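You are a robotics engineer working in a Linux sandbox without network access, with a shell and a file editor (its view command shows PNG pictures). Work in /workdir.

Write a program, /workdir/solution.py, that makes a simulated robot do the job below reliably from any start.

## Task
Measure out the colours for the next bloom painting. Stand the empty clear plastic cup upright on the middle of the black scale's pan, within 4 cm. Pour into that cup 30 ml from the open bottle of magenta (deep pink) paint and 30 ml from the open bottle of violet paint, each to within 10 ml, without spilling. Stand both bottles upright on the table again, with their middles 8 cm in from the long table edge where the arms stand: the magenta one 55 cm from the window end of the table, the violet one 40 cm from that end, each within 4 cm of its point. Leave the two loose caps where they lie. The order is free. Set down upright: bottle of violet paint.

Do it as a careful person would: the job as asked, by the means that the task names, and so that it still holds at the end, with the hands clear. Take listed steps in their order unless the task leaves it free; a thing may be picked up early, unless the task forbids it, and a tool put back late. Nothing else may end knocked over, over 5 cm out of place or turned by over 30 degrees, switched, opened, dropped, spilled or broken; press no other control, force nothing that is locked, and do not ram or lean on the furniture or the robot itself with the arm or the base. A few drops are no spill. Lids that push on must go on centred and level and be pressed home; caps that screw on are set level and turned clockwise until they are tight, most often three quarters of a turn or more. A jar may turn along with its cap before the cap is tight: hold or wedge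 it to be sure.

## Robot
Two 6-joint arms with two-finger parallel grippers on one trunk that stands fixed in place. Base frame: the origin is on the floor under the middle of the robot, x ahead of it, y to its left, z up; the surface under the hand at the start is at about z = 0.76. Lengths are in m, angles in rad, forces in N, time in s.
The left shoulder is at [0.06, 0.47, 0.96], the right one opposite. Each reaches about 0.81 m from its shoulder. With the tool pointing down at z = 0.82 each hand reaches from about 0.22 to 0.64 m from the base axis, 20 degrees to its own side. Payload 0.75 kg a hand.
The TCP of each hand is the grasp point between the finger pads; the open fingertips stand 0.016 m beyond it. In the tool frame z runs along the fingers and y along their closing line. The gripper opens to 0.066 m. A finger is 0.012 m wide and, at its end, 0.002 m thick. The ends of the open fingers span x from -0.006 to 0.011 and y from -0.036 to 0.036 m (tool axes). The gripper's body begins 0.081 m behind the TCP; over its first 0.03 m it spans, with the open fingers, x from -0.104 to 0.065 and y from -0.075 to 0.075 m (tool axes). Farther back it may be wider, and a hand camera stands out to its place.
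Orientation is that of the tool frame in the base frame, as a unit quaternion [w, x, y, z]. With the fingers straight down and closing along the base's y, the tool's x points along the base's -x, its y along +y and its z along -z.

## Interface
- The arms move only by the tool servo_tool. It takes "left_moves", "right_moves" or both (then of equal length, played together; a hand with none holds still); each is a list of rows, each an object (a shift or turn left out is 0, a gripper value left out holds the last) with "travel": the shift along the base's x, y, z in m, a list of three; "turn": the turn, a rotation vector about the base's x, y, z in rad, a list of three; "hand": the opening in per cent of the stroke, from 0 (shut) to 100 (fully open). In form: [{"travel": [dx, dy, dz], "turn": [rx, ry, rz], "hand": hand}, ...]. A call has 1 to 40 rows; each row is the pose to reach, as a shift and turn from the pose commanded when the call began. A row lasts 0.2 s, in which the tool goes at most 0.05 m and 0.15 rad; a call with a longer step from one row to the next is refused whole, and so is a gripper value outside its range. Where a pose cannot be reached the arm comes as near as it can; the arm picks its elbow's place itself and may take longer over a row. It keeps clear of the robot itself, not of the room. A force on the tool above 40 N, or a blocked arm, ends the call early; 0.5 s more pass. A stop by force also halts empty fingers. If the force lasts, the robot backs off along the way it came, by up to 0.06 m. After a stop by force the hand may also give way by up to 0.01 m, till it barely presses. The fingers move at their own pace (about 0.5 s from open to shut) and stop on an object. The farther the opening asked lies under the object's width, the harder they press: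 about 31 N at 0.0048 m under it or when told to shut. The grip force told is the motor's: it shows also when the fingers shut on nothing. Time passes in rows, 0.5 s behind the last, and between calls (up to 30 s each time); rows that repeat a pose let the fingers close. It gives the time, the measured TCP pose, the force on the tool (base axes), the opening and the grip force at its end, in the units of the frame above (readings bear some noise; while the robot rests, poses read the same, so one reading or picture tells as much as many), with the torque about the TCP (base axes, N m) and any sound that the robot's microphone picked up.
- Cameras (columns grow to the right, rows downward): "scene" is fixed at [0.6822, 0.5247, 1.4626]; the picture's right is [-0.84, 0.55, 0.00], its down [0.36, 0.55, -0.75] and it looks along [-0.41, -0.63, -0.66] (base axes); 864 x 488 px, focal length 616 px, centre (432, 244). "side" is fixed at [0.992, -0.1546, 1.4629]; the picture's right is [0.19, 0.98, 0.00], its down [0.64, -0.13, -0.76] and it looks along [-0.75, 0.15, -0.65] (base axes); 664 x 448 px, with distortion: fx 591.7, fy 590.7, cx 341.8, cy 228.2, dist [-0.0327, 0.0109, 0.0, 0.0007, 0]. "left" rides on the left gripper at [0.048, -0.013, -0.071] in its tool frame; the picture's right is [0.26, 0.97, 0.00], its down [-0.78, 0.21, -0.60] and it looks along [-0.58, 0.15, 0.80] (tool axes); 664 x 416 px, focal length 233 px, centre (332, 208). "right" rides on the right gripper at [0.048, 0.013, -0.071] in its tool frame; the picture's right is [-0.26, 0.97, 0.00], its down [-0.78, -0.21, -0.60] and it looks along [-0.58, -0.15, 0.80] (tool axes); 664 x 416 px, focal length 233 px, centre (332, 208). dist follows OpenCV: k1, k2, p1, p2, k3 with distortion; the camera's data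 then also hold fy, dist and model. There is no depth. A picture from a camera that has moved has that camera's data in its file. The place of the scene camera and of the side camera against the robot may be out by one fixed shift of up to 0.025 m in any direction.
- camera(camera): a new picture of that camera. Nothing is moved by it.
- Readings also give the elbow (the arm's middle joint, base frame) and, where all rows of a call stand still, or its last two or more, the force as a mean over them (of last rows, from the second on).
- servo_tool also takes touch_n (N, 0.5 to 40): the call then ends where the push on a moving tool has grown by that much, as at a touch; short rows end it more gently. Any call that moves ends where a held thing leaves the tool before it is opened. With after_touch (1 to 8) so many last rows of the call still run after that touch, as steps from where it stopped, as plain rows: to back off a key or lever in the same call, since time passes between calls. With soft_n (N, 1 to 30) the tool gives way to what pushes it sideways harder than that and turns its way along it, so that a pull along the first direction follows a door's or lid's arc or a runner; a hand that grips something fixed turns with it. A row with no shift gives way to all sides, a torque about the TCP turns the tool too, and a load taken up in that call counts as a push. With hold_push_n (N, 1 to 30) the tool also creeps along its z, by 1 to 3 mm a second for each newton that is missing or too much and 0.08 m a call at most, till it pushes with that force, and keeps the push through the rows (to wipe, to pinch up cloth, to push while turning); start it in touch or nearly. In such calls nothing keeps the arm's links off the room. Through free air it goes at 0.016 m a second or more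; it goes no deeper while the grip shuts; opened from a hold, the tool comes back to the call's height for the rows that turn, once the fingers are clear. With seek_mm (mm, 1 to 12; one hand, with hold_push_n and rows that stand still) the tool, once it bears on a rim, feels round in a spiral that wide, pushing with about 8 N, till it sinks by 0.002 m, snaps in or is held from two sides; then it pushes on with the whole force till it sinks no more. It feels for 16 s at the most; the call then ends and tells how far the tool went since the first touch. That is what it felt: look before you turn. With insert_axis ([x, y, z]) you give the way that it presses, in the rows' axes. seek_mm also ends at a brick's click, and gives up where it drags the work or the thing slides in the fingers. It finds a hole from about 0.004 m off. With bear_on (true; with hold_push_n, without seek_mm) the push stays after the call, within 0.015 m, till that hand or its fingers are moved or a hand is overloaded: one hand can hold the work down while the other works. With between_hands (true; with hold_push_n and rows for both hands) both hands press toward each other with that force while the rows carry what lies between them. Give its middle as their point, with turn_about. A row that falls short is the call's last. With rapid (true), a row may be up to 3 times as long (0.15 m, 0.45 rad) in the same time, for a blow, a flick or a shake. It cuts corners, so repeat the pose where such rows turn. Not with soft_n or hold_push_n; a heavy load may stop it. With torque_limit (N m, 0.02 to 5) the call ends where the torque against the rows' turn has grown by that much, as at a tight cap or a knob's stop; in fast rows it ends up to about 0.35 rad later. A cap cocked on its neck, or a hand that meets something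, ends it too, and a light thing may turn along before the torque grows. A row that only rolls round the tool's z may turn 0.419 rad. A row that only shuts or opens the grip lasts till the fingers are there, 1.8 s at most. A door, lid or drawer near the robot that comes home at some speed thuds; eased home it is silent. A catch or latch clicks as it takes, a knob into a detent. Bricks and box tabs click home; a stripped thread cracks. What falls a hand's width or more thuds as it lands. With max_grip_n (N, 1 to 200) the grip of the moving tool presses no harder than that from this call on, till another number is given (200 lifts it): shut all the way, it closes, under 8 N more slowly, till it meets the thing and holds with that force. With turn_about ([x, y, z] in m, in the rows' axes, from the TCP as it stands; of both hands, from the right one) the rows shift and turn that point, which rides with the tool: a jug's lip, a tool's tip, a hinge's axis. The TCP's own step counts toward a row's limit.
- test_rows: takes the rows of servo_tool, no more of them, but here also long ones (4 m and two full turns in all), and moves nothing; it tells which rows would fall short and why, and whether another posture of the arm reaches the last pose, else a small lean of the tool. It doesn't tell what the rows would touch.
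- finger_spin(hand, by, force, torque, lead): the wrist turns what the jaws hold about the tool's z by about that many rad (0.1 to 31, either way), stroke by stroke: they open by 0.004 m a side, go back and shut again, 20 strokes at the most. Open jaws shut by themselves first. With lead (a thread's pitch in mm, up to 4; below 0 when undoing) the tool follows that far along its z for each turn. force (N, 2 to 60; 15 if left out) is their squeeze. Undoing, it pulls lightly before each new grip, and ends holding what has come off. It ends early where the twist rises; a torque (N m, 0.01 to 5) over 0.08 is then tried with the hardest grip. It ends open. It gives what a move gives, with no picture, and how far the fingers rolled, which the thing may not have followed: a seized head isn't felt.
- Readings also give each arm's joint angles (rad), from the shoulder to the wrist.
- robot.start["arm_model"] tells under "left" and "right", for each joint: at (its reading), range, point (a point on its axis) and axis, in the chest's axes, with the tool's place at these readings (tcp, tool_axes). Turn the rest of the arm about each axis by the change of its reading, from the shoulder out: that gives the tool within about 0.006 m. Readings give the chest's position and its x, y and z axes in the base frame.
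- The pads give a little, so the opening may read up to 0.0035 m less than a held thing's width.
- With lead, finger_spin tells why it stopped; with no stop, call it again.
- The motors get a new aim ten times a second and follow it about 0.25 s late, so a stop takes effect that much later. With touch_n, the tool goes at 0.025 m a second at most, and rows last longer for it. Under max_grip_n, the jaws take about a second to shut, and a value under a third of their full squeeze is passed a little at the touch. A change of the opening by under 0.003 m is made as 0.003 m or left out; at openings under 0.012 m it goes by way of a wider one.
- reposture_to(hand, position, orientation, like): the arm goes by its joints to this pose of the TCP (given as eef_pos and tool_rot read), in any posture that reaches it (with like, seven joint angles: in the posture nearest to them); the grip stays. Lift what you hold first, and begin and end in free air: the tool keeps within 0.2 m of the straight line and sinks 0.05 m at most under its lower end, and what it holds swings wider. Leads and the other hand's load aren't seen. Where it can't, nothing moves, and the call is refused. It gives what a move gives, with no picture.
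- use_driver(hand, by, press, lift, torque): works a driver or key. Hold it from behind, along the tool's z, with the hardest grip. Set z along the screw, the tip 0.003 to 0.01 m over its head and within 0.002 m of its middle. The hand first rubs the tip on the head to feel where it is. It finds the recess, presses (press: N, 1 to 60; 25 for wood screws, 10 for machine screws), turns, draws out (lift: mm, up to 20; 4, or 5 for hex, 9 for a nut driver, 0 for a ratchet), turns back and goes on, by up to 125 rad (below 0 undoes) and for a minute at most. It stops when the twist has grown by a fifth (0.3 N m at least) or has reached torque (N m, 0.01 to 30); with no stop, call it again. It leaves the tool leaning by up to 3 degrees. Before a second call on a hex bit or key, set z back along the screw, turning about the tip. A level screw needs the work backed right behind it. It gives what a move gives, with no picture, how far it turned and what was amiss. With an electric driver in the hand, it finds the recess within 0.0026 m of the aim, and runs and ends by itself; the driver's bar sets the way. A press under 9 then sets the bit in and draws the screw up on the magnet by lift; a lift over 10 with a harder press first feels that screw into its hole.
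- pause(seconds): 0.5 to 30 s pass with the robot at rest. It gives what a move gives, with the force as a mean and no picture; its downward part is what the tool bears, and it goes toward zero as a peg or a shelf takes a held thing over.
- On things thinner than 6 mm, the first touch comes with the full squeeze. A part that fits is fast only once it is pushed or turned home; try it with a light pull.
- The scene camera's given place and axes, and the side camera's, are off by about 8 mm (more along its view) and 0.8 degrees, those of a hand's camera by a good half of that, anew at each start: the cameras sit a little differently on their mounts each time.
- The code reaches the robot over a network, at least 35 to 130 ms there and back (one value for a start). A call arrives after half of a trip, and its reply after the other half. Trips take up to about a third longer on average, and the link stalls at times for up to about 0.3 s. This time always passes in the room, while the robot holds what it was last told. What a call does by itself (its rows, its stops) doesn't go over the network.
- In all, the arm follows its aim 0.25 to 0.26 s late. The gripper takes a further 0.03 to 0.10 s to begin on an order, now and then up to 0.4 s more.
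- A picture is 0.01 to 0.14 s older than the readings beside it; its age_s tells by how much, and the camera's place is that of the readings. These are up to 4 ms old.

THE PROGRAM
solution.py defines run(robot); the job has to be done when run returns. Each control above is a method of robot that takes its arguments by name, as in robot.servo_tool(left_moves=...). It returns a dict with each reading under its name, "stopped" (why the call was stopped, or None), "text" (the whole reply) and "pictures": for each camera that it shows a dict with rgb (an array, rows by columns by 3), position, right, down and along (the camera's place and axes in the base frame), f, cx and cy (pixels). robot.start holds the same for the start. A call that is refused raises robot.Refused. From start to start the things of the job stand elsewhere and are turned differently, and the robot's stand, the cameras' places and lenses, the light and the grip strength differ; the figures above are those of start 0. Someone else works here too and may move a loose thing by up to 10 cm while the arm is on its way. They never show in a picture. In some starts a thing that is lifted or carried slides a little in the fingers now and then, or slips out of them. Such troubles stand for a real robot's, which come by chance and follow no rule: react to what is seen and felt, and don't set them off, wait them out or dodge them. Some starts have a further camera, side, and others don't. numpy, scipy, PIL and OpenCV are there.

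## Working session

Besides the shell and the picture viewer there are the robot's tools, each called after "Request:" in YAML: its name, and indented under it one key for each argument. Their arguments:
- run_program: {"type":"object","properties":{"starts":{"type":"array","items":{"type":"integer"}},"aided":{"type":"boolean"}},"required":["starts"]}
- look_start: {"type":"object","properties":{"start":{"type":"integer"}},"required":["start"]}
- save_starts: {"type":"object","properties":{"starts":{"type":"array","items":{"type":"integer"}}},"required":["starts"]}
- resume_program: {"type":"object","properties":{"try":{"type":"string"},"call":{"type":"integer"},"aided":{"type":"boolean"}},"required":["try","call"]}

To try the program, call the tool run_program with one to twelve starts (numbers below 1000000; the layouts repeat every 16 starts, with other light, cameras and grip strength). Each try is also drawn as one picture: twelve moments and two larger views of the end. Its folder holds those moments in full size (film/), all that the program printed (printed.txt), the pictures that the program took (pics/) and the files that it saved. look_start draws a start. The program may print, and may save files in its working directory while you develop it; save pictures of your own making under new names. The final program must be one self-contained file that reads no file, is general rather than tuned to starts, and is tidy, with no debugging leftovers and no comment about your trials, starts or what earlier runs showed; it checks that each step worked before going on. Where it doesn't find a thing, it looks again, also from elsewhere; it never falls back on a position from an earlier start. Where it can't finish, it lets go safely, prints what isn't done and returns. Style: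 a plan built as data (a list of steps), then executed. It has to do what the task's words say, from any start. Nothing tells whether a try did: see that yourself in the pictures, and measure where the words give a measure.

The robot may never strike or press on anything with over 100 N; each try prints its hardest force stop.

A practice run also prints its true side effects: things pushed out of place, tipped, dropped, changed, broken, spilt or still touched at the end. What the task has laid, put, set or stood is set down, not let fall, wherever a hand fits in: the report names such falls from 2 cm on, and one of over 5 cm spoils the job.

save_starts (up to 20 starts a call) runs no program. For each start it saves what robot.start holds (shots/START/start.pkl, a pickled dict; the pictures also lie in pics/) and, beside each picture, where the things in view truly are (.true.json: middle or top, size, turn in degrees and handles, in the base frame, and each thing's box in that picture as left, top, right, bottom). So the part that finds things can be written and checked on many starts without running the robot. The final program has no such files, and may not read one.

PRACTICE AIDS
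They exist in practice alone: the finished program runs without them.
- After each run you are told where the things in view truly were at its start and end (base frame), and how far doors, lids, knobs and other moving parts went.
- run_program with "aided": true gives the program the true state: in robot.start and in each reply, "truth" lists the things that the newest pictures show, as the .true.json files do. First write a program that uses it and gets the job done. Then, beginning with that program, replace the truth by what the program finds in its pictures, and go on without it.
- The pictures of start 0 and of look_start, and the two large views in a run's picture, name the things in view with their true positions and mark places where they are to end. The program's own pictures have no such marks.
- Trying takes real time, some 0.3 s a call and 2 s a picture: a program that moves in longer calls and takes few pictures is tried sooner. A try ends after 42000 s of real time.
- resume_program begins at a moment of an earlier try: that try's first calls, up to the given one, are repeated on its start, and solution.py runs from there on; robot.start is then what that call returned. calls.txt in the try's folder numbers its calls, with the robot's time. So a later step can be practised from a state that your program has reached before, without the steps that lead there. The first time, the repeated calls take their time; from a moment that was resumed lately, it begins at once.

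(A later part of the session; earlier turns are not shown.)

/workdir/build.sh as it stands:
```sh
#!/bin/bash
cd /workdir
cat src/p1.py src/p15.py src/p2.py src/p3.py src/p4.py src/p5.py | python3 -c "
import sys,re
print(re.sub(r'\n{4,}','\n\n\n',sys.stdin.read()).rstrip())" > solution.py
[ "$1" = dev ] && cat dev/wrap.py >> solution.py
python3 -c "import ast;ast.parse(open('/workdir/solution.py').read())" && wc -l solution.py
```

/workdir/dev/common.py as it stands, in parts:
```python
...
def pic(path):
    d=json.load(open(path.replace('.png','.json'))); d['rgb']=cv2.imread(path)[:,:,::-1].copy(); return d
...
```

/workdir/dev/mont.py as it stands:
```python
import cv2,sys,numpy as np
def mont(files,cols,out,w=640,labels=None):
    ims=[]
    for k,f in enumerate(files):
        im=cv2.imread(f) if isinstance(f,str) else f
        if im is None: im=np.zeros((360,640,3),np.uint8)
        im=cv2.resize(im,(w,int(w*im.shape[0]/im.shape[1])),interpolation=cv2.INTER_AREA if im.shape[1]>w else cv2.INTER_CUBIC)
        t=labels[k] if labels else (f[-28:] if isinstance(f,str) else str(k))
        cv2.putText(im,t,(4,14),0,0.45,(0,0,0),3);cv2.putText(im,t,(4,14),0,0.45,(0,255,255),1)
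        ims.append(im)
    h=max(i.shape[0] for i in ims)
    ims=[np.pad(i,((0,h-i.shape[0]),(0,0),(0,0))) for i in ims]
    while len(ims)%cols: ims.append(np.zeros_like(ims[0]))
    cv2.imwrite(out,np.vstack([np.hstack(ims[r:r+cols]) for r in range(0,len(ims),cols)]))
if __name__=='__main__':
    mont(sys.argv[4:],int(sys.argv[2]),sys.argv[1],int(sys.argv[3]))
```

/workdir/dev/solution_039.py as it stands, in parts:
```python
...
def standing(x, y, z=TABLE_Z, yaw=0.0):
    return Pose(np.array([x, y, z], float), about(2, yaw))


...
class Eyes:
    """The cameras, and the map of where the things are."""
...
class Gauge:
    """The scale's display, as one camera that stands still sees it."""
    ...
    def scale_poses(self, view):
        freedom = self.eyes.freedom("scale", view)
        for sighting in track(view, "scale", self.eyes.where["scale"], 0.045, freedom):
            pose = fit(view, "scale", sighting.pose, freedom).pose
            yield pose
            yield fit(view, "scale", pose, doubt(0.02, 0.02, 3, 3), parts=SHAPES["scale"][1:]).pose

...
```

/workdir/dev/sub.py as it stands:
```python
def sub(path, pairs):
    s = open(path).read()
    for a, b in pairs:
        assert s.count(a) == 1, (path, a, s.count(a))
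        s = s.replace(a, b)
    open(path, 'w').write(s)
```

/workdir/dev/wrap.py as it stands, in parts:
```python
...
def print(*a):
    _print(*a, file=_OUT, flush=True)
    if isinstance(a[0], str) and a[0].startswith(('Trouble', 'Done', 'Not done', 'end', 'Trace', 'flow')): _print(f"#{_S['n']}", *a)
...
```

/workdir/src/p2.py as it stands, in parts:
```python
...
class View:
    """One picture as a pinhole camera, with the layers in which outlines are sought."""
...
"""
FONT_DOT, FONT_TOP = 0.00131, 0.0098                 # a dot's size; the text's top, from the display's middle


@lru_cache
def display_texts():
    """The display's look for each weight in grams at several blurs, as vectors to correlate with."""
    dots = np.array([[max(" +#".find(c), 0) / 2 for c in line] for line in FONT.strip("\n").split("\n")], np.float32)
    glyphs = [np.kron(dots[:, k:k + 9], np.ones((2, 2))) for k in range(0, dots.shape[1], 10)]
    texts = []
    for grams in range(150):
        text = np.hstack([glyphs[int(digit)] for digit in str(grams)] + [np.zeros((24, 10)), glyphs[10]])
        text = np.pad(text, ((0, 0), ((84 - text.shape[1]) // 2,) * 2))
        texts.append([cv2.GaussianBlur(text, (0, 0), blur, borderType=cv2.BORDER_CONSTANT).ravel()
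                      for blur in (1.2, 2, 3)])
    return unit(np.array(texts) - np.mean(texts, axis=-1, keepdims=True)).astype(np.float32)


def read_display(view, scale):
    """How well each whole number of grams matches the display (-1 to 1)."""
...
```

View /workdir/dev/m1.png

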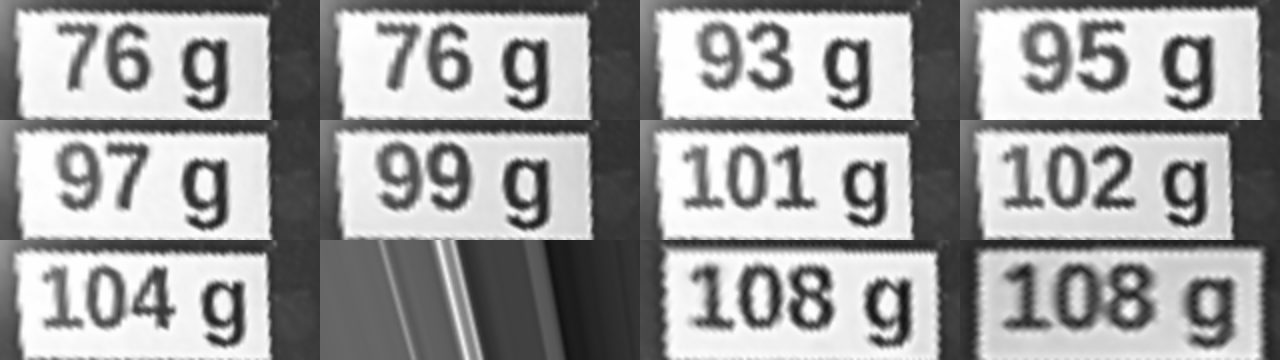

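```bash
cd /workdir && export OMP_NUM_THREADS=1 OPENBLAS_NUM_THREADS=1 && python3 - <<'EOF'
exec(open('dev/sub.py').read())
sub('src/p2.py',[('''        text = np.pad(text, ((0, 0), ((84 - text.shape[1]) // 2,) * 2))
''','''        size = THREE_DIGITS if grams > 99 else 1
        centring = np.array([[size, 0, (83 - size * (text.shape[1] - 1)) / 2], [0, size, 11.5 * (1 - size)]])
        text = cv2.warpAffine(text, centring, (84, 24))
'''),
('''FONT_DOT, FONT_TOP = 0.00131, 0.0098                 # a dot's size; the text's top, from the display's middle
''','''FONT_DOT, FONT_TOP = 0.00131, 0.0098                 # a dot's size; the text's top, from the display's middle
THREE_DIGITS = 0.92                                  # the display shrinks a long text to fit
''')])
EOF
cat > dev/t46.py <<'EOF'
exec(open('/workdir/dev/common.py').read())
import types
D='/workdir/runs/041_start526/pics/'
S=standing(0.41,0.103); E=Eyes.__new__(Eyes); E.where={'scale':S}; E.arms={}; G=Gauge.__new__(Gauge); G.eyes=E
V=[]
for n in (607,653,657,658,659,660,814,906):
    f=glob.glob(D+'%03d_*.png'%n)[0]; v=View(f.split('_')[-1][:-4],pic(f)); V.append((n,v,list(G.scale_poses(v))))
for THREE_DIGITS in (1,.96,.94,.92,.9,.88):
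    display_texts.cache_clear(); out=[]
    for n,v,ps in V:
        m=max((read_display(v,p) for p in ps),key=np.max); out.append(f'{m.argmax()}:{m.max():.2f}')
    print(THREE_DIGITS,out)
THREE_DIGITS=1; display_texts.cache_clear(); new=display_texts()
ns={}; exec(open('/workdir/dev/solution_039.py').read(),ns); print('largest change of the old templates',np.abs(ns['display_texts']()-new).max())
EOF
python3 dev/t46.py
```

```text
1 ['76:0.95', '93:0.94', '99:0.94', '101:0.71', '102:0.70', '104:0.72', '108:0.67', '108:0.76']
0.96 ['76:0.95', '93:0.94', '99:0.94', '101:0.87', '102:0.87', '104:0.87', '108:0.85', '108:0.91']
0.94 ['76:0.95', '93:0.94', '99:0.94', '101:0.90', '102:0.92', '104:0.90', '108:0.90', '108:0.93']
0.92 ['76:0.95', '93:0.94', '99:0.94', '101:0.90', '102:0.91', '104:0.89', '108:0.91', '108:0.93']
0.9 ['76:0.95', '93:0.94', '99:0.94', '101:0.86', '102:0.87', '104:0.86', '108:0.92', '108:0.89']
0.88 ['76:0.95', '93:0.94', '99:0.94', '101:0.80', '102:0.83', '104:0.81', '108:0.89', '108:0.82']
largest change of the old templates 0.0
```

```bash
cd /workdir && export OMP_NUM_THREADS=1 OPENBLAS_NUM_THREADS=1 && sed -i 's/^THREE_DIGITS = 0.92/THREE_DIGITS = 0.93/' src/p2.py && awk 'length>120' src/*.py; ./build.sh; md5sum solution.py; cp solution.py dev/solution_042.py; python3 dev/lint.py | grep -v "unused local"
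```

```text
1588 solution.py
1d290d5de69e79fffd4238e5e4dbd605  solution.py
unused globals {'run', 'LABEL_TOP'}
Trouble unused methods []
View unused methods []
Eyes unused methods []
Gauge unused methods []
Arm unused methods []
Job unused methods ['pick', 'place', 'pour']
stored only set()
```

Request:
run_program:
  starts: [622]

```text
start 622: the program ran to its end; ended at 254 s after 396 calls; force stops 0; side effects: none; picture: runs/042_start622/film.png
truly, at the start (base frame, m): mixing cup middle [0.487, 0.401, 0.796], turned -36.0 degrees; paint scale pan top [0.428, 0.103, 0.778], turned -90.0 degrees; bottle of magenta paint middle [0.482, 0.271, 0.834], turned -119.0 degrees; front of the table top [0.39, -0.17, 0.76], turned -90.0 degrees; bottle of violet paint middle [0.397, -0.176, 0.834], turned 68.0 degrees; paint scale tare button middle [0.324, 0.048, 0.779], slid to -0.0 (shut 0.0, open 0.002); lid middle [0.35, 0.4, 0.769], turned -90.0 degrees; paint scale middle [0.41, 0.103, 0.769], turned -90.0 degrees; spirit level middle [0.535, -0.277, 0.786], turned -90.0 degrees; lid middle [0.35, -0.35, 0.769], turned -90.0 degrees; sponge middle [0.66, -0.21, 0.776]
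truly, at the end (base frame, m): mixing cup middle [0.427, 0.112, 0.814], turned -78.0 degrees; paint scale pan top [0.428, 0.103, 0.778], turned -90.0 degrees; bottle of magenta paint middle [0.331, -0.088, 0.834], turned -148.0 degrees; front of the table top [0.39, -0.17, 0.76], turned -90.0 degrees; bottle of violet paint middle [0.336, -0.235, 0.834], turned 90.0 degrees; paint scale tare button middle [0.324, 0.048, 0.779], slid to -0.0 (shut 0.0, open 0.002); lid middle [0.35, -0.35, 0.769], turned -90.0 degrees; paint scale middle [0.41, 0.103, 0.769], turned -90.0 degrees; lid middle [0.35, 0.4, 0.769], turned -90.0 degrees; spirit level middle [0.535, -0.277, 0.786], turned -90.0 degrees
truly, parts that move: paint scale tare button slides from 0 (shut) to 2 (open) mm: -0 at the start, -0 to -0 on the way, -0 at the end; paint tray turns from 0 (shut) to 360 (open) degrees: 0 at the start, 0 to 0 on the way, 0 at the end; dial turns from 0 (shut) to 355 (open) degrees: 0 at the start, 0 to 0 on the way, 0 at the end; medium pump slides from 0 (shut) to 13 (open) mm: -0 at the start, -0 to -0 on the way, -0 at the end; blower switch slides from 0 (shut) to 14 (open) mm: 0 at the start, 0 to 0 on the way, 0 at the end
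Done: 34 g of violet, 33 g of magenta in the cup.
```

Request:
run_program:
  starts: [608,610,612,613,614,616,617,619,620,621,623,625]

```text
start 608: the program ran to its end; ended at 246 s after 397 calls; force stops 0; side effects: none; picture: runs/043_start608/film.png
truly, at the start (base frame, m): mixing cup middle [0.525, 0.169, 0.796], turned 78.0 degrees; paint scale pan top [0.37, 0.07, 0.778], turned -90.0 degrees; bottle of magenta paint middle [0.292, 0.25, 0.834], turned -90.0 degrees; front of the table top [0.39, -0.17, 0.76], turned -90.0 degrees; bottle of violet paint middle [0.381, -0.213, 0.834], turned -14.0 degrees; paint scale tare button middle [0.266, 0.015, 0.779], slid to -0.0 (shut 0.0, open 0.002); paint scale middle [0.352, 0.07, 0.769], turned -90.0 degrees; spirit level middle [0.477, -0.31, 0.786], turned -90.0 degrees; lid middle [0.35, -0.35, 0.769], turned -90.0 degrees; lid middle [0.35, 0.4, 0.769], turned -90.0 degrees; sponge middle [0.66, -0.21, 0.776]
truly, at the end (base frame, m): mixing cup middle [0.37, 0.072, 0.814], turned 60.0 degrees; paint scale pan top [0.37, 0.07, 0.778], turned -90.0 degrees; bottle of magenta paint middle [0.331, -0.091, 0.834], turned -52.0 degrees; front of the table top [0.39, -0.17, 0.76], turned -90.0 degrees; bottle of violet paint middle [0.335, -0.236, 0.834], turned -3.0 degrees; paint scale middle [0.352, 0.07, 0.769], turned -90.0 degrees; lid middle [0.35, -0.35, 0.769], turned -90.0 degrees; paint scale tare button middle [0.266, 0.015, 0.779], slid to -0.0 (shut 0.0, open 0.002); lid middle [0.35, 0.4, 0.769], turned -90.0 degrees; spirit level middle [0.477, -0.31, 0.786], turned -90.0 degrees
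truly, parts that move: paint scale tare button slides from 0 (shut) to 2 (open) mm: -0 at the start, -0 to -0 on the way, -0 at the end; dial turns from 0 (shut) to 355 (open) degrees: 0 at the start, 0 to 0 on the way, 0 at the end; medium pump slides from 0 (shut) to 13 (open) mm: -0 at the start, -0 to -0 on the way, -0 at the end; blower switch slides from 0 (shut) to 14 (open) mm: 0 at the start, 0 to 0 on the way, 0 at the end; paint tray turns from 0 (shut) to 360 (open) degrees: 0 at the start, 0 to 0 on the way, 0 at the end
Done: 35 g of violet, 34 g of magenta in the cup.

start 610: the program ran to its end; ended at 230 s after 373 calls; force stops 0; side effects: none; picture: runs/043_start610/film.png
truly, at the start (base frame, m): mixing cup middle [0.438, 0.222, 0.796], turned -170.0 degrees; paint scale pan top [0.407, 0.07, 0.778], turned -90.0 degrees; bottle of magenta paint middle [0.263, 0.259, 0.834], turned 25.0 degrees; front of the table top [0.34, -0.17, 0.76], turned -90.0 degrees; bottle of violet paint middle [0.432, -0.181, 0.834], turned -27.0 degrees; paint scale tare button middle [0.303, 0.015, 0.779], slid to -0.0 (shut 0.0, open 0.002); paint scale middle [0.389, 0.07, 0.769], turned -90.0 degrees; lid middle [0.3, -0.35, 0.769], turned -90.0 degrees; spirit level middle [0.514, -0.31, 0.786], turned -90.0 degrees; sponge middle [0.61, -0.21, 0.776]; lid middle [0.3, 0.4, 0.769], turned -90.0 degrees
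truly, at the end (base frame, m): mixing cup middle [0.404, 0.07, 0.814], turned -179.0 degrees; paint scale pan top [0.407, 0.07, 0.778], turned -90.0 degrees; bottle of magenta paint middle [0.287, -0.096, 0.834], turned 32.0 degrees; front of the table top [0.34, -0.17, 0.76], turned -90.0 degrees; bottle of violet paint middle [0.284, -0.24, 0.834], turned -19.0 degrees; lid middle [0.3, -0.35, 0.769], turned -90.0 degrees; paint scale middle [0.389, 0.07, 0.769], turned -90.0 degrees; paint scale tare button middle [0.303, 0.015, 0.779], slid to -0.0 (shut 0.0, open 0.002); lid middle [0.3, 0.4, 0.769], turned -90.0 degrees; spirit level middle [0.514, -0.31, 0.786], turned -90.0 degrees
truly, parts that move: paint scale tare button slides from 0 (shut) to 2 (open) mm: -0 at the start, -0 to -0 on the way, -0 at the end; dial turns from 0 (shut) to 355 (open) degrees: 0 at the start, 0 to 0 on the way, 0 at the end; blower switch slides from 0 (shut) to 14 (open) mm: 0 at the start, 0 to 0 on the way, 0 at the end; medium pump slides from 0 (shut) to 13 (open) mm: -0 at the start, -0 to -0 on the way, -0 at the end; gas knob of the torch turns from 0 (shut) to 90 (open) degrees: 0 at the start, 0 to 0 on the way, 0 at the end; spray cleaner trigger turns from 0 (shut) to 20 (open) degrees: -0 at the start, -0 to -0 on the way, -0 at the end; paint tray turns from 0 (shut) to 360 (open) degrees: 0 at the start, 0 to 0 on the way, 0 at the end; igniter of the torch slides from 0 (shut) to 4 (open) mm: -0 at the start, -0 to -0 on the way, -0 at the end
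Done: 35 g of violet, 35 g of magenta in the cup.

start 612: the program ran to its end; ended at 242 s after 416 calls; force stops 0; side effects: none; picture: runs/043_start612/film.png
truly, at the start (base frame, m): mixing cup middle [0.438, 0.212, 0.796], turned 96.0 degrees; paint scale pan top [0.333, 0.07, 0.778], turned -90.0 degrees; bottle of magenta paint middle [0.352, 0.333, 0.834], turned -67.0 degrees; front of the table top [0.34, -0.17, 0.76], turned -90.0 degrees; bottle of violet paint middle [0.367, -0.23, 0.834], turned 59.0 degrees; paint scale tare button middle [0.229, 0.015, 0.779], slid to -0.0 (shut 0.0, open 0.002); paint scale middle [0.315, 0.07, 0.769], turned -90.0 degrees; spirit level middle [0.44, -0.31, 0.786], turned -90.0 degrees; lid middle [0.3, -0.35, 0.769], turned -90.0 degrees; sponge middle [0.61, -0.21, 0.776]; lid middle [0.3, 0.4, 0.769], turned -90.0 degrees
truly, at the end (base frame, m): mixing cup middle [0.336, 0.074, 0.814], turned 54.0 degrees; paint scale pan top [0.333, 0.07, 0.778], turned -90.0 degrees; bottle of magenta paint middle [0.292, -0.088, 0.834], turned -107.0 degrees; front of the table top [0.34, -0.17, 0.76], turned -90.0 degrees; bottle of violet paint middle [0.283, -0.235, 0.834], turned 60.0 degrees; lid middle [0.3, -0.35, 0.769], turned -90.0 degrees; paint scale middle [0.315, 0.07, 0.769], turned -90.0 degrees; spirit level middle [0.44, -0.31, 0.786], turned -90.0 degrees; lid middle [0.3, 0.4, 0.769], turned -90.0 degrees; paint scale tare button middle [0.229, 0.015, 0.779], slid to -0.0 (shut 0.0, open 0.002)
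truly, parts that move: paint scale tare button slides from 0 (shut) to 2 (open) mm: -0 at the start, -0 to -0 on the way, -0 at the end; paint tray turns from 0 (shut) to 360 (open) degrees: 0 at the start, 0 to 0 on the way, 0 at the end; medium pump slides from 0 (shut) to 13 (open) mm: -0 at the start, -0 to -0 on the way, -0 at the end; dial turns from 0 (shut) to 355 (open) degrees: 0 at the start, 0 to 0 on the way, 0 at the end; gas knob of the torch turns from 0 (shut) to 90 (open) degrees: 0 at the start, 0 to 0 on the way, 0 at the end; igniter of the torch slides from 0 (shut) to 4 (open) mm: -0 at the start, -0 to -0 on the way, -0 at the end; spray cleaner trigger turns from 0 (shut) to 20 (open) degrees: -0 at the start, -0 to -0 on the way, -0 at the end
Done: 36 g of violet, 35 g of magenta in the cup.

start 613: the program ran to its end; ended at 283 s after 441 calls; force stops 0; side effects: none; picture: runs/043_start613/film.png
truly, at the start (base frame, m): mixing cup middle [0.502, 0.252, 0.796], turned -78.0 degrees; paint scale pan top [0.466, 0.07, 0.778], turned -90.0 degrees; bottle of magenta paint middle [0.285, 0.171, 0.834], turned 112.0 degrees; front of the table top [0.39, -0.17, 0.76], turned -90.0 degrees; bottle of violet paint middle [0.425, -0.163, 0.834], turned 55.0 degrees; paint scale tare button middle [0.362, 0.015, 0.779], slid to -0.0 (shut 0.0, open 0.002); paint scale middle [0.448, 0.07, 0.769], turned -90.0 degrees; lid middle [0.35, 0.4, 0.769], turned -90.0 degrees; lid middle [0.35, -0.35, 0.769], turned -90.0 degrees; spirit level middle [0.573, -0.31, 0.786], turned -90.0 degrees; sponge middle [0.66, -0.21, 0.776]
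truly, at the end (base frame, m): mixing cup middle [0.462, 0.068, 0.814], turned -102.0 degrees; paint scale pan top [0.466, 0.07, 0.778], turned -90.0 degrees; bottle of magenta paint middle [0.338, -0.097, 0.834], turned 118.0 degrees; front of the table top [0.39, -0.17, 0.76], turned -90.0 degrees; bottle of violet paint middle [0.333, -0.237, 0.834], turned 62.0 degrees; lid middle [0.35, -0.35, 0.769], turned -90.0 degrees; lid middle [0.35, 0.4, 0.769], turned -90.0 degrees; spirit level middle [0.573, -0.31, 0.786], turned -90.0 degrees; paint scale middle [0.448, 0.07, 0.769], turned -90.0 degrees; paint scale tare button middle [0.362, 0.015, 0.779], slid to -0.0 (shut 0.0, open 0.002)
truly, parts that move: paint scale tare button slides from 0 (shut) to 2 (open) mm: -0 at the start, -0 to -0 on the way, -0 at the end; paint tray turns from 0 (shut) to 360 (open) degrees: 0 at the start, 0 to 0 on the way, 0 at the end; dial turns from 0 (shut) to 355 (open) degrees: 0 at the start, 0 to 0 on the way, 0 at the end; medium pump slides from 0 (shut) to 13 (open) mm: -0 at the start, -0 to -0 on the way, -0 at the end; blower switch slides from 0 (shut) to 14 (open) mm: 0 at the start, 0 to 0 on the way, 0 at the end; gas knob of the torch turns from 0 (shut) to 90 (open) degrees: 0 at the start, 0 to 0 on the way, 0 at the end; igniter of the torch slides from 0 (shut) to 4 (open) mm: -0 at the start, -0 to -0 on the way, -0 at the end
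Trouble: the magenta has slid in the fingers.
Done: 35 g of violet, 35 g of magenta in the cup.

start 614: the program ran to its end; ended at 263 s after 423 calls; force stops 0; side effects: none; picture: runs/043_start614/film.png
truly, at the start (base frame, m): mixing cup middle [0.411, 0.298, 0.796], turned -91.0 degrees; paint scale pan top [0.428, 0.101, 0.778], turned -90.0 degrees; bottle of magenta paint middle [0.302, 0.279, 0.834], turned -96.0 degrees; front of the table top [0.39, -0.17, 0.76], turned -90.0 degrees; bottle of violet paint middle [0.468, -0.217, 0.834], turned -86.0 degrees; lid middle [0.35, 0.4, 0.769], turned -90.0 degrees; paint scale tare button middle [0.324, 0.046, 0.779], slid to -0.0 (shut 0.0, open 0.002); paint scale middle [0.41, 0.101, 0.769], turned -90.0 degrees; lid middle [0.35, -0.35, 0.769], turned -90.0 degrees; spirit level middle [0.535, -0.279, 0.786], turned -90.0 degrees
truly, at the end (base frame, m): mixing cup middle [0.424, 0.114, 0.814], turned -124.0 degrees; paint scale pan top [0.428, 0.101, 0.778], turned -90.0 degrees; bottle of magenta paint middle [0.333, -0.094, 0.834], turned -109.0 degrees; front of the table top [0.39, -0.17, 0.76], turned -90.0 degrees; bottle of violet paint middle [0.335, -0.23, 0.834], turned -46.0 degrees; paint scale tare button middle [0.324, 0.046, 0.779], slid to -0.0 (shut 0.0, open 0.002); lid middle [0.35, -0.35, 0.769], turned -90.0 degrees; paint scale middle [0.41, 0.101, 0.769], turned -90.0 degrees; lid middle [0.35, 0.4, 0.769], turned -90.0 degrees; spirit level middle [0.535, -0.279, 0.786], turned -90.0 degrees
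truly, parts that move: paint scale tare button slides from 0 (shut) to 2 (open) mm: -0 at the start, -0 to -0 on the way, -0 at the end; paint tray turns from 0 (shut) to 360 (open) degrees: 0 at the start, 0 to 0 on the way, 0 at the end; medium pump slides from 0 (shut) to 13 (open) mm: -0 at the start, -0 to -0 on the way, -0 at the end; blower switch slides from 0 (shut) to 14 (open) mm: 0 at the start, 0 to 0 on the way, 0 at the end; dial turns from 0 (shut) to 355 (open) degrees: 0 at the start, 0 to 0 on the way, 0 at the end; gas knob of the torch turns from 0 (shut) to 90 (open) degrees: 0 at the start, 0 to 0 on the way, 0 at the end
Done: 35 g of violet, 34 g of magenta in the cup.

start 616: the program ran to its end; ended at 354 s after 466 calls; force stops 1, the hardest at 40 N; side effects: none; picture: runs/043_start616/film.png
truly, at the start (base frame, m): mixing cup middle [0.515, 0.292, 0.796], turned -6.0 degrees; paint scale pan top [0.428, 0.113, 0.778], turned -90.0 degrees; bottle of magenta paint middle [0.289, 0.314, 0.834], turned 158.0 degrees; front of the table top [0.39, -0.17, 0.76], turned -90.0 degrees; bottle of violet paint middle [0.455, -0.126, 0.834], turned -8.0 degrees; paint scale middle [0.41, 0.113, 0.769], turned -90.0 degrees; paint scale tare button middle [0.324, 0.058, 0.779], slid to -0.0 (shut 0.0, open 0.002); lid middle [0.35, 0.4, 0.769], turned -90.0 degrees; spirit level middle [0.535, -0.267, 0.786], turned -90.0 degrees; lid middle [0.35, -0.35, 0.769], turned -90.0 degrees; sponge middle [0.66, -0.21, 0.776]
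truly, at the end (base frame, m): mixing cup middle [0.426, 0.106, 0.814], turned -16.0 degrees; paint scale pan top [0.428, 0.113, 0.778], turned -90.0 degrees; bottle of magenta paint middle [0.337, -0.097, 0.834], turned 141.0 degrees; front of the table top [0.39, -0.17, 0.76], turned -90.0 degrees; bottle of violet paint middle [0.341, -0.238, 0.834], turned 20.0 degrees; paint scale tare button middle [0.324, 0.058, 0.779], slid to -0.0 (shut 0.0, open 0.002); paint scale middle [0.41, 0.113, 0.769], turned -90.0 degrees; lid middle [0.35, -0.35, 0.769], turned -90.0 degrees; spirit level middle [0.535, -0.267, 0.786], turned -90.0 degrees; lid middle [0.35, 0.4, 0.769], turned -90.0 degrees
truly, parts that move: paint scale tare button slides from 0 (shut) to 2 (open) mm: -0 at the start, -0 to -0 on the way, -0 at the end; paint tray turns from 0 (shut) to 360 (open) degrees: 0 at the start, 0 to 0 on the way, 0 at the end; dial turns from 0 (shut) to 355 (open) degrees: 0 at the start, 0 to 0 on the way, 0 at the end; medium pump slides from 0 (shut) to 13 (open) mm: -0 at the start, -0 to -0 on the way, -0 at the end; blower switch slides from 0 (shut) to 14 (open) mm: 0 at the start, 0 to 0 on the way, 0 at the end; gas knob of the torch turns from 0 (shut) to 90 (open) degrees: 0 at the start, 0 to 0 on the way, 0 at the end
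Trouble: the cup is not where it was.
Trouble: the right arm stopped short: stopped in row 5 (right hand): the force on the tool passed its limit at 40 N (the readings are from after the stop); the commanded pose is now the measured one.
Done: 35 g of violet, 34 g of magenta in the cup.

start 617: the program ran to its end; ended at 253 s after 377 calls; force stops 0; side effects: none; picture: runs/043_start617/film.png
truly, at the start (base frame, m): mixing cup middle [0.494, 0.313, 0.796], turned 14.0 degrees; paint scale pan top [0.428, 0.11, 0.778], turned -90.0 degrees; bottle of magenta paint middle [0.352, 0.32, 0.834], turned 96.0 degrees; front of the table top [0.39, -0.17, 0.76], turned -90.0 degrees; bottle of violet paint middle [0.45, -0.166, 0.834], turned 128.0 degrees; paint scale tare button middle [0.324, 0.055, 0.779], slid to -0.0 (shut 0.0, open 0.002); paint scale middle [0.41, 0.11, 0.769], turned -90.0 degrees; lid middle [0.35, 0.4, 0.769], turned -90.0 degrees; lid middle [0.35, -0.35, 0.769], turned -90.0 degrees; spirit level middle [0.535, -0.27, 0.786], turned -90.0 degrees
truly, at the end (base frame, m): mixing cup middle [0.427, 0.108, 0.814], turned -1.0 degrees; paint scale pan top [0.428, 0.11, 0.778], turned -90.0 degrees; bottle of magenta paint middle [0.338, -0.092, 0.834], turned 67.0 degrees; front of the table top [0.39, -0.17, 0.76], turned -90.0 degrees; bottle of violet paint middle [0.337, -0.242, 0.834], turned 84.0 degrees; paint scale tare button middle [0.324, 0.055, 0.779], slid to -0.0 (shut 0.0, open 0.002); paint scale middle [0.41, 0.11, 0.769], turned -90.0 degrees; lid middle [0.35, -0.35, 0.769], turned -90.0 degrees; lid middle [0.35, 0.4, 0.769], turned -90.0 degrees; spirit level middle [0.535,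 -0.27, 0.786], turned -90.0 degrees
truly, parts that move: paint scale tare button slides from 0 (shut) to 2 (open) mm: -0 at the start, -0 to -0 on the way, -0 at the end; paint tray turns from 0 (shut) to 360 (open) degrees: 0 at the start, 0 to 0 on the way, 0 at the end; dial turns from 0 (shut) to 355 (open) degrees: 0 at the start, 0 to 0 on the way, 0 at the end; medium pump slides from 0 (shut) to 13 (open) mm: -0 at the start, -0 to -0 on the way, -0 at the end; blower switch slides from 0 (shut) to 14 (open) mm: 0 at the start, 0 to 0 on the way, 0 at the end
Done: 34 g of violet, 34 g of magenta in the cup.

start 619: the program ran to its end; ended at 233 s after 381 calls; force stops 0; side effects: none; picture: runs/043_start619/film.png
truly, at the start (base frame, m): mixing cup middle [0.525, 0.343, 0.796], turned 1.0 degrees; paint scale pan top [0.428, 0.114, 0.778], turned -90.0 degrees; bottle of magenta paint middle [0.386, 0.324, 0.834], turned 101.0 degrees; front of the table top [0.39, -0.17, 0.76], turned -90.0 degrees; bottle of violet paint middle [0.444, -0.192, 0.834], turned -162.0 degrees; paint scale tare button middle [0.324, 0.059, 0.779], slid to -0.0 (shut 0.0, open 0.002); paint scale middle [0.41, 0.114, 0.769], turned -90.0 degrees; lid middle [0.35, 0.4, 0.769], turned -90.0 degrees; spirit level middle [0.535, -0.266, 0.786], turned -90.0 degrees; lid middle [0.35, -0.35, 0.769], turned -90.0 degrees; sponge middle [0.66, -0.21, 0.776]
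truly, at the end (base frame, m): mixing cup middle [0.433, 0.115, 0.814], turned -40.0 degrees; paint scale pan top [0.428, 0.114, 0.778], turned -90.0 degrees; bottle of magenta paint middle [0.334, -0.096, 0.834], turned 69.0 degrees; front of the table top [0.39, -0.17, 0.76], turned -90.0 degrees; bottle of violet paint middle [0.336, -0.245, 0.834], turned 92.0 degrees; paint scale tare button middle [0.324, 0.059, 0.779], slid to -0.0 (shut 0.0, open 0.002); lid middle [0.35, -0.35, 0.769], turned -90.0 degrees; paint scale middle [0.41, 0.114, 0.769], turned -90.0 degrees; lid middle [0.35, 0.4, 0.769], turned -90.0 degrees; spirit level middle [0.535, -0.266, 0.786], turned -90.0 degrees
truly, parts that move: paint scale tare button slides from 0 (shut) to 2 (open) mm: -0 at the start, -0 to -0 on the way, -0 at the end; paint tray turns from 0 (shut) to 360 (open) degrees: 0 at the start, 0 to 0 on the way, 0 at the end; medium pump slides from 0 (shut) to 13 (open) mm: -0 at the start, -0 to -0 on the way, -0 at the end; dial turns from 0 (shut) to 355 (open) degrees: 0 at the start, 0 to 0 on the way, 0 at the end; blower switch slides from 0 (shut) to 14 (open) mm: 0 at the start, 0 to 0 on the way, 0 at the end
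Done: 35 g of violet, 33 g of magenta in the cup.

start 620: the program ran to its end; ended at 358 s after 494 calls; force stops 0; side effects: none; picture: runs/043_start620/film.png
truly, at the start (base frame, m): mixing cup middle [0.484, 0.293, 0.796], turned 99.0 degrees; paint scale pan top [0.463, 0.07, 0.778], turned -90.0 degrees; bottle of magenta paint middle [0.379, 0.228, 0.834], turned -146.0 degrees; front of the table top [0.39, -0.17, 0.76], turned -90.0 degrees; bottle of violet paint middle [0.443, -0.103, 0.834], turned 66.0 degrees; paint scale tare button middle [0.359, 0.015, 0.779], slid to -0.0 (shut 0.0, open 0.002); paint scale middle [0.445, 0.07, 0.769], turned -90.0 degrees; lid middle [0.35, -0.35, 0.769], turned -90.0 degrees; lid middle [0.35, 0.4, 0.769], turned -90.0 degrees; spirit level middle [0.57, -0.31, 0.786], turned -90.0 degrees; sponge middle [0.66, -0.21, 0.776]
truly, at the end (base frame, m): mixing cup middle [0.464, 0.073, 0.814], turned 70.0 degrees; paint scale pan top [0.463, 0.07, 0.778], turned -90.0 degrees; bottle of magenta paint middle [0.333, -0.096, 0.834], turned -167.0 degrees; front of the table top [0.39, -0.17, 0.76], turned -90.0 degrees; bottle of violet paint middle [0.332, -0.241, 0.834], turned 75.0 degrees; lid middle [0.35, -0.35, 0.769], turned -90.0 degrees; lid middle [0.35, 0.4, 0.769], turned -90.0 degrees; spirit level middle [0.57, -0.31, 0.786], turned -90.0 degrees; paint scale middle [0.445, 0.07, 0.769], turned -90.0 degrees; paint scale tare button middle [0.359, 0.015, 0.779], slid to -0.0 (shut 0.0, open 0.002)
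truly, parts that move: paint scale tare button slides from 0 (shut) to 2 (open) mm: -0 at the start, -0 to -0 on the way, -0 at the end; paint tray turns from 0 (shut) to 360 (open) degrees: 0 at the start, 0 to 0 on the way, 0 at the end; dial turns from 0 (shut) to 355 (open) degrees: 0 at the start, 0 to 0 on the way, 0 at the end; blower switch slides from 0 (shut) to 14 (open) mm: 0 at the start, 0 to 0 on the way, 0 at the end; medium pump slides from 0 (shut) to 13 (open) mm: -0 at the start, -0 to -0 on the way, -0 at the end; gas knob of the torch turns from 0 (shut) to 90 (open) degrees: 0 at the start, 0 to 0 on the way, 0 at the end; igniter of the torch slides from 0 (shut) to 4 (open) mm: -0 at the start, -0 to -0 on the way, -0 at the end
Trouble: cannot see the bottle over the cup on the pan.
Done: 35 g of violet, 34 g of magenta in the cup.

start 621: the program ran to its end; ended at 251 s after 368 calls; force stops 0; side effects: none; picture: runs/043_start621/film.png
truly, at the start (base frame, m): mixing cup middle [0.458, 0.366, 0.796], turned -82.0 degrees; paint scale pan top [0.386, 0.07, 0.778], turned -90.0 degrees; bottle of magenta paint middle [0.338, 0.257, 0.834], turned -94.0 degrees; front of the table top [0.39, -0.17, 0.76], turned -90.0 degrees; bottle of violet paint middle [0.384, -0.167, 0.834], turned -37.0 degrees; paint scale tare button middle [0.282, 0.015, 0.779], slid to -0.0 (shut 0.0, open 0.002); paint scale middle [0.368, 0.07, 0.769], turned -90.0 degrees; lid middle [0.35, 0.4, 0.769], turned -90.0 degrees; lid middle [0.35, -0.35, 0.769], turned -90.0 degrees; spirit level middle [0.493, -0.31, 0.786], turned -90.0 degrees
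truly, at the end (base frame, m): mixing cup middle [0.388, 0.07, 0.814], turned -134.0 degrees; paint scale pan top [0.386, 0.07, 0.778], turned -90.0 degrees; bottle of magenta paint middle [0.333, -0.087, 0.834], turned -177.0 degrees; front of the table top [0.39, -0.17, 0.76], turned -90.0 degrees; bottle of violet paint middle [0.331, -0.232, 0.834], turned -29.0 degrees; lid middle [0.35, -0.35, 0.769], turned -90.0 degrees; paint scale middle [0.368, 0.07, 0.769], turned -90.0 degrees; lid middle [0.35, 0.4, 0.769], turned -90.0 degrees; paint scale tare button middle [0.282, 0.015, 0.779], slid to -0.0 (shut 0.0, open 0.002); spirit level middle [0.493, -0.31, 0.786], turned -90.0 degrees
truly, parts that move: paint scale tare button slides from 0 (shut) to 2 (open) mm: -0 at the start, -0 to -0 on the way, -0 at the end; paint tray turns from 0 (shut) to 360 (open) degrees: 0 at the start, 0 to 0 on the way, 0 at the end; dial turns from 0 (shut) to 355 (open) degrees: 0 at the start, 0 to 0 on the way, 0 at the end; medium pump slides from 0 (shut) to 13 (open) mm: -0 at the start, -0 to -0 on the way, -0 at the end; blower switch slides from 0 (shut) to 14 (open) mm: 0 at the start, 0 to 0 on the way, 0 at the end
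Done: 34 g of violet, 34 g of magenta in the cup.

start 623: the program ran to its end; ended at 266 s after 439 calls; force stops 0; side effects: none; picture: runs/043_start623/film.png
truly, at the start (base frame, m): mixing cup middle [0.471, 0.309, 0.796], turned 33.0 degrees; paint scale pan top [0.428, 0.038, 0.778], turned -90.0 degrees; bottle of magenta paint middle [0.367, 0.274, 0.834], turned -71.0 degrees; front of the table top [0.39, -0.17, 0.76], turned -90.0 degrees; bottle of violet paint middle [0.366, -0.165, 0.834], turned 174.0 degrees; paint scale tare button middle [0.324, -0.017, 0.779], slid to -0.0 (shut 0.0, open 0.002); paint scale middle [0.41, 0.038, 0.769], turned -90.0 degrees; lid middle [0.35, -0.35, 0.769], turned -90.0 degrees; lid middle [0.35, 0.4, 0.769], turned -90.0 degrees
truly, at the end (base frame, m): mixing cup middle [0.431, 0.042, 0.814], turned 22.0 degrees; paint scale pan top [0.428, 0.038, 0.778], turned -90.0 degrees; bottle of magenta paint middle [0.335, -0.101, 0.834], turned -125.0 degrees; front of the table top [0.39, -0.17, 0.76], turned -90.0 degrees; bottle of violet paint middle [0.34, -0.24, 0.834], turned -178.0 degrees; lid middle [0.35, -0.35, 0.769], turned -90.0 degrees; lid middle [0.35, 0.4, 0.769], turned -90.0 degrees; paint scale tare button middle [0.324, -0.017, 0.779], slid to -0.0 (shut 0.0, open 0.002); paint scale middle [0.41, 0.038, 0.769], turned -90.0 degrees; spirit level middle [0.535, -0.342, 0.786], turned -90.0 degrees
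truly, parts that move: paint scale tare button slides from 0 (shut) to 2 (open) mm: -0 at the start, -0 to -0 on the way, -0 at the end; paint tray turns from 0 (shut) to 360 (open) degrees: 0 at the start, 0 to 0 on the way, 0 at the end; dial turns from 0 (shut) to 355 (open) degrees: 0 at the start, 0 to 0 on the way, 0 at the end; medium pump slides from 0 (shut) to 13 (open) mm: -0 at the start, -0 to -0 on the way, -0 at the end; blower switch slides from 0 (shut) to 14 (open) mm: 0 at the start, 0 to 0 on the way, 0 at the end; gas knob of the torch turns from 0 (shut) to 90 (open) degrees: 0 at the start, 0 to 0 on the way, 0 at the end; igniter of the torch slides from 0 (shut) to 4 (open) mm: -0 at the start, -0 to -0 on the way, -0 at the end
Done: 35 g of violet, 34 g of magenta in the cup.

start 625: the program ran to its end; ended at 262 s after 398 calls; force stops 0; side effects: none; picture: runs/043_start625/film.png
truly, at the start (base frame, m): mixing cup middle [0.371, 0.276, 0.796], turned -84.0 degrees; paint scale pan top [0.428, 0.109, 0.778], turned -90.0 degrees; bottle of magenta paint middle [0.42, 0.384, 0.834], turned -99.0 degrees; front of the table top [0.39, -0.17, 0.76], turned -90.0 degrees; bottle of violet paint middle [0.446, -0.071, 0.834], turned -151.0 degrees; paint scale tare button middle [0.324, 0.054, 0.779], slid to -0.0 (shut 0.0, open 0.002); paint scale middle [0.41, 0.109, 0.769], turned -90.0 degrees; spirit level middle [0.535, -0.271, 0.786], turned -90.0 degrees; lid middle [0.35, -0.35, 0.769], turned -90.0 degrees; sponge middle [0.66, -0.21, 0.776]; lid middle [0.35, 0.4, 0.769], turned -90.0 degrees
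truly, at the end (base frame, m): mixing cup middle [0.427, 0.111, 0.814], turned -82.0 degrees; paint scale pan top [0.428, 0.109, 0.778], turned -90.0 degrees; bottle of magenta paint middle [0.338, -0.083, 0.834], turned -138.0 degrees; front of the table top [0.39, -0.17, 0.76], turned -90.0 degrees; bottle of violet paint middle [0.341, -0.227, 0.834], turned -138.0 degrees; paint scale tare button middle [0.324, 0.054, 0.779], slid to -0.0 (shut 0.0, open 0.002); lid middle [0.35, -0.35, 0.769], turned -90.0 degrees; paint scale middle [0.41, 0.109, 0.769], turned -90.0 degrees; lid middle [0.35, 0.4, 0.769], turned -90.0 degrees; spirit level middle [0.535, -0.271, 0.786], turned -90.0 degrees
truly, parts that move: paint scale tare button slides from 0 (shut) to 2 (open) mm: -0 at the start, -0 to -0 on the way, -0 at the end; dial turns from 0 (shut) to 355 (open) degrees: 0 at the start, 0 to 0 on the way, 0 at the end; medium pump slides from 0 (shut) to 13 (open) mm: -0 at the start, -0 to -0 on the way, -0 at the end; gas knob of the torch turns from 0 (shut) to 90 (open) degrees: 0 at the start, 0 to 0 on the way, 0 at the end; igniter of the torch slides from 0 (shut) to 4 (open) mm: -0 at the start, -0 to -0 on the way, -0 at the end; paint tray turns from 0 (shut) to 360 (open) degrees: 0 at the start, 0 to 0 on the way, 0 at the end
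Done: 34 g of violet, 34 g of magenta in the cup.
```

```bash
cd /workdir && md5sum solution.py; grep -v camera runs/043_start616/calls.txt | sed -n 20,110p | tr '\n' ';'; echo; ls runs/043_start616/pics/*.png | sed 's/.*\///' | sort -n | head -110 | tr '\n' ' '; ls runs/043_start616/film
```

```text
1d290d5de69e79fffd4238e5e4dbd605  solution.py
44 47.6 s servo_tool;46 50.1 s servo_tool;51 54.1 s servo_tool;56 56.6 s servo_tool;61 58.6 s servo_tool;62 59.4 s servo_tool;63 60.1 s servo_tool;64 60.9 s servo_tool;65 61.7 s servo_tool;66 62.4 s servo_tool;67 63.2 s servo_tool;68 64.5 s servo_tool;69 67.1 s servo_tool;74 70.9 s servo_tool;75 73.5 s servo_tool;76 74.9 s reposture_to;77 76.9 s servo_tool;79 78.8 s servo_tool;81 80.6 s servo_tool;83 82.4 s servo_tool;85 84.3 s servo_tool;87 85.9 s servo_tool;89 88.4 s servo_tool;94 93.8 s servo_tool;96 98.5 s servo_tool;101 102.9 s servo_tool;106 105.9 s servo_tool;107 108.7 s servo_tool;108 109.7 s pause;109 110.9 s servo_tool;110 112.9 s servo_tool;111 114.2 s servo_tool;112 118.8 s servo_tool;113 119.8 s pause;114 121.6 s servo_tool;119 126.6 s servo_tool;124 130.0 s servo_tool;125 131.3 s servo_tool;126 132.7 s servo_tool;131 135.6 s servo_tool;132 137.0 s servo_tool;133 139.3 s servo_tool;134 140.2 s reposture_to;135 142.1 s servo_tool;136 143.6 s reposture_to;137 145.0 s servo_tool;138 147.7 s servo_tool;147 152.9 s servo_tool;148 154.7 s servo_tool;149 156.1 s reposture_to;150 157.8 s servo_tool;152 159.8 s servo_tool;154 161.6 s servo_tool;156 163.3 s servo_tool;158 165.4 s servo_tool;160 167.0 s servo_tool;162 169.4 s servo_tool;167 174.8 s servo_tool;169 178.5 s servo_tool;174 182.5 s servo_tool;179 185.6 s servo_tool;180 187.0 s servo_tool;186 189.2 s pause;188 190.4 s pause;190 191.5 s pause;192 192.3 s servo_tool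;194 193.2 s servo_tool;196 194.0 s servo_tool;198 194.8 s servo_tool;200 195.7 s servo_tool;202 196.5 s servo_tool;204 197.3 s servo_tool;206 198.2 s servo_tool;208 199.0 s servo_tool;210 199.8 s servo_tool;212 200.7 s servo_tool;214 201.5 s servo_tool;216 202.4 s servo_tool;218 203.2 s servo_tool;220 204.0 s servo_tool;222 204.8 s servo_tool;224 205.7 s servo_tool;262 209.5 s servo_tool;263 210.6 s pause;265 211.7 s pause;267 212.8 s pause;269 216.3 s servo_tool;273 220.3 s servo_tool;274 225.4 s servo_tool;279 228.4 s servo_tool;284 230.9 s servo_tool;
000_left.png 000_right.png 000_scene.png 000_side.png 001_left.png 002_right.png 009_scene.png 010_side.png 011_left.png 012_right.png 013_scene.png 014_side.png 015_left.png 016_right.png 018_left.png 021_left.png 032_scene.png 033_side.png 034_left.png 035_right.png 036_scene.png 037_side.png 038_left.png 039_right.png 041_left.png 043_left.png 046_left.png 048_left.png 051_left.png 053_left.png 054_scene.png 055_side.png 056_right.png 058_left.png 059_scene.png 060_side.png 061_right.png 063_left.png 064_scene.png 065_side.png 066_right.png 077_scene.png 078_side.png 079_left.png 080_right.png 086_right.png 089_right.png 091_right.png 093_right.png 096_right.png 098_right.png 100_right.png 101_scene.png 102_side.png 103_left.png 106_right.png 108_right.png 109_scene.png 110_side.png 111_left.png 113_right.png 114_scene.png 115_side.png 116_left.png 128_right.png 129_scene.png 130_side.png 131_left.png 133_right.png 134_scene.png 135_side.png 136_left.png 140_right.png 141_scene.png 142_side.png 143_left.png 154_scene.png 155_side.png 156_left.png 157_right.png 158_scene.png 159_side.png 160_left.png 161_right.png 167_right.png 169_right.png 171_right.png 173_right.png 175_right.png 178_right.png 180_right.png 181_scene.png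 182_side.png 183_left.png 185_right.png 187_right.png 188_scene.png 189_side.png 190_left.png 192_right.png 193_scene.png 194_side.png 195_left.png 198_right.png 199_scene.png 200_side.png 201_left.png 202_left.png 204_left.png 206_left.png 00_0s.png
01_33s.png
02_54s.png
03_74s.png
04_103s.png
05_140s.png
06_170s.png
07_216s.png
08_268s.png
09_288s.png
10_333s.png
11_354s.png
```

View /workdir/runs/043_start616/film.png

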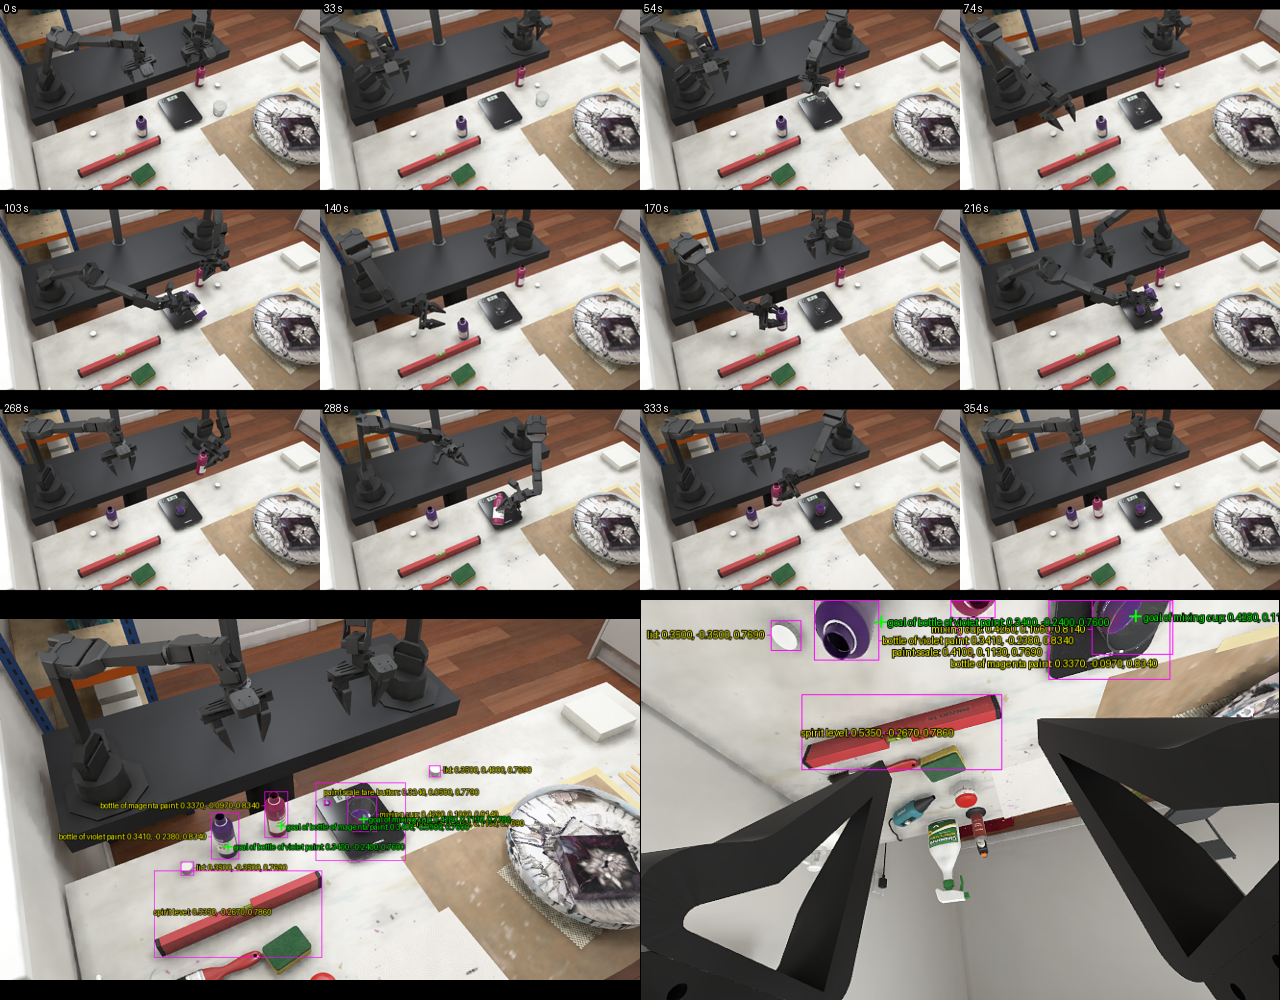

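```bash
cd /workdir && python3 - <<'EOF'
import cv2,glob,json,numpy as np
D='runs/043_start616/pics/'
ims=[]
for n in ('109','110','111','114','115','116','129','130','131'):
    f=glob.glob(D+n+'_*.png')[0]; im=cv2.resize(cv2.imread(f),(600,370)); cv2.putText(im,f.split('/')[-1],(5,20),0,.7,(0,255,255),2); ims.append(im)
cv2.imwrite('dev/m2.png',np.vstack([np.hstack(ims[i:i+3]) for i in (0,3,6)]))
for n in ('106','108','111','113','116','128','131'):
    f=glob.glob(D+n+'_*.json')[0]; d=json.load(open(f)); print(f.split('/')[-1],np.round(d['position'],3),np.round(d['along'],2))
EOF
```

```text
106_right.json [0.521 0.038 0.918] [-0.07  0.97  0.25]
108_right.json [0.521 0.038 0.918] [-0.07  0.97  0.25]
111_left.json [0.359 0.267 1.02 ] [ 0.52 -0.21 -0.83]
113_right.json [0.554 0.04  0.917] [-0.25  0.97  0.08]
116_left.json [0.359 0.268 1.019] [ 0.52 -0.21 -0.83]
128_right.json [0.521 0.042 0.958] [-0.06  0.96  0.26]
131_left.json [0.277 0.134 1.156] [ 0.76  0.15 -0.64]
```

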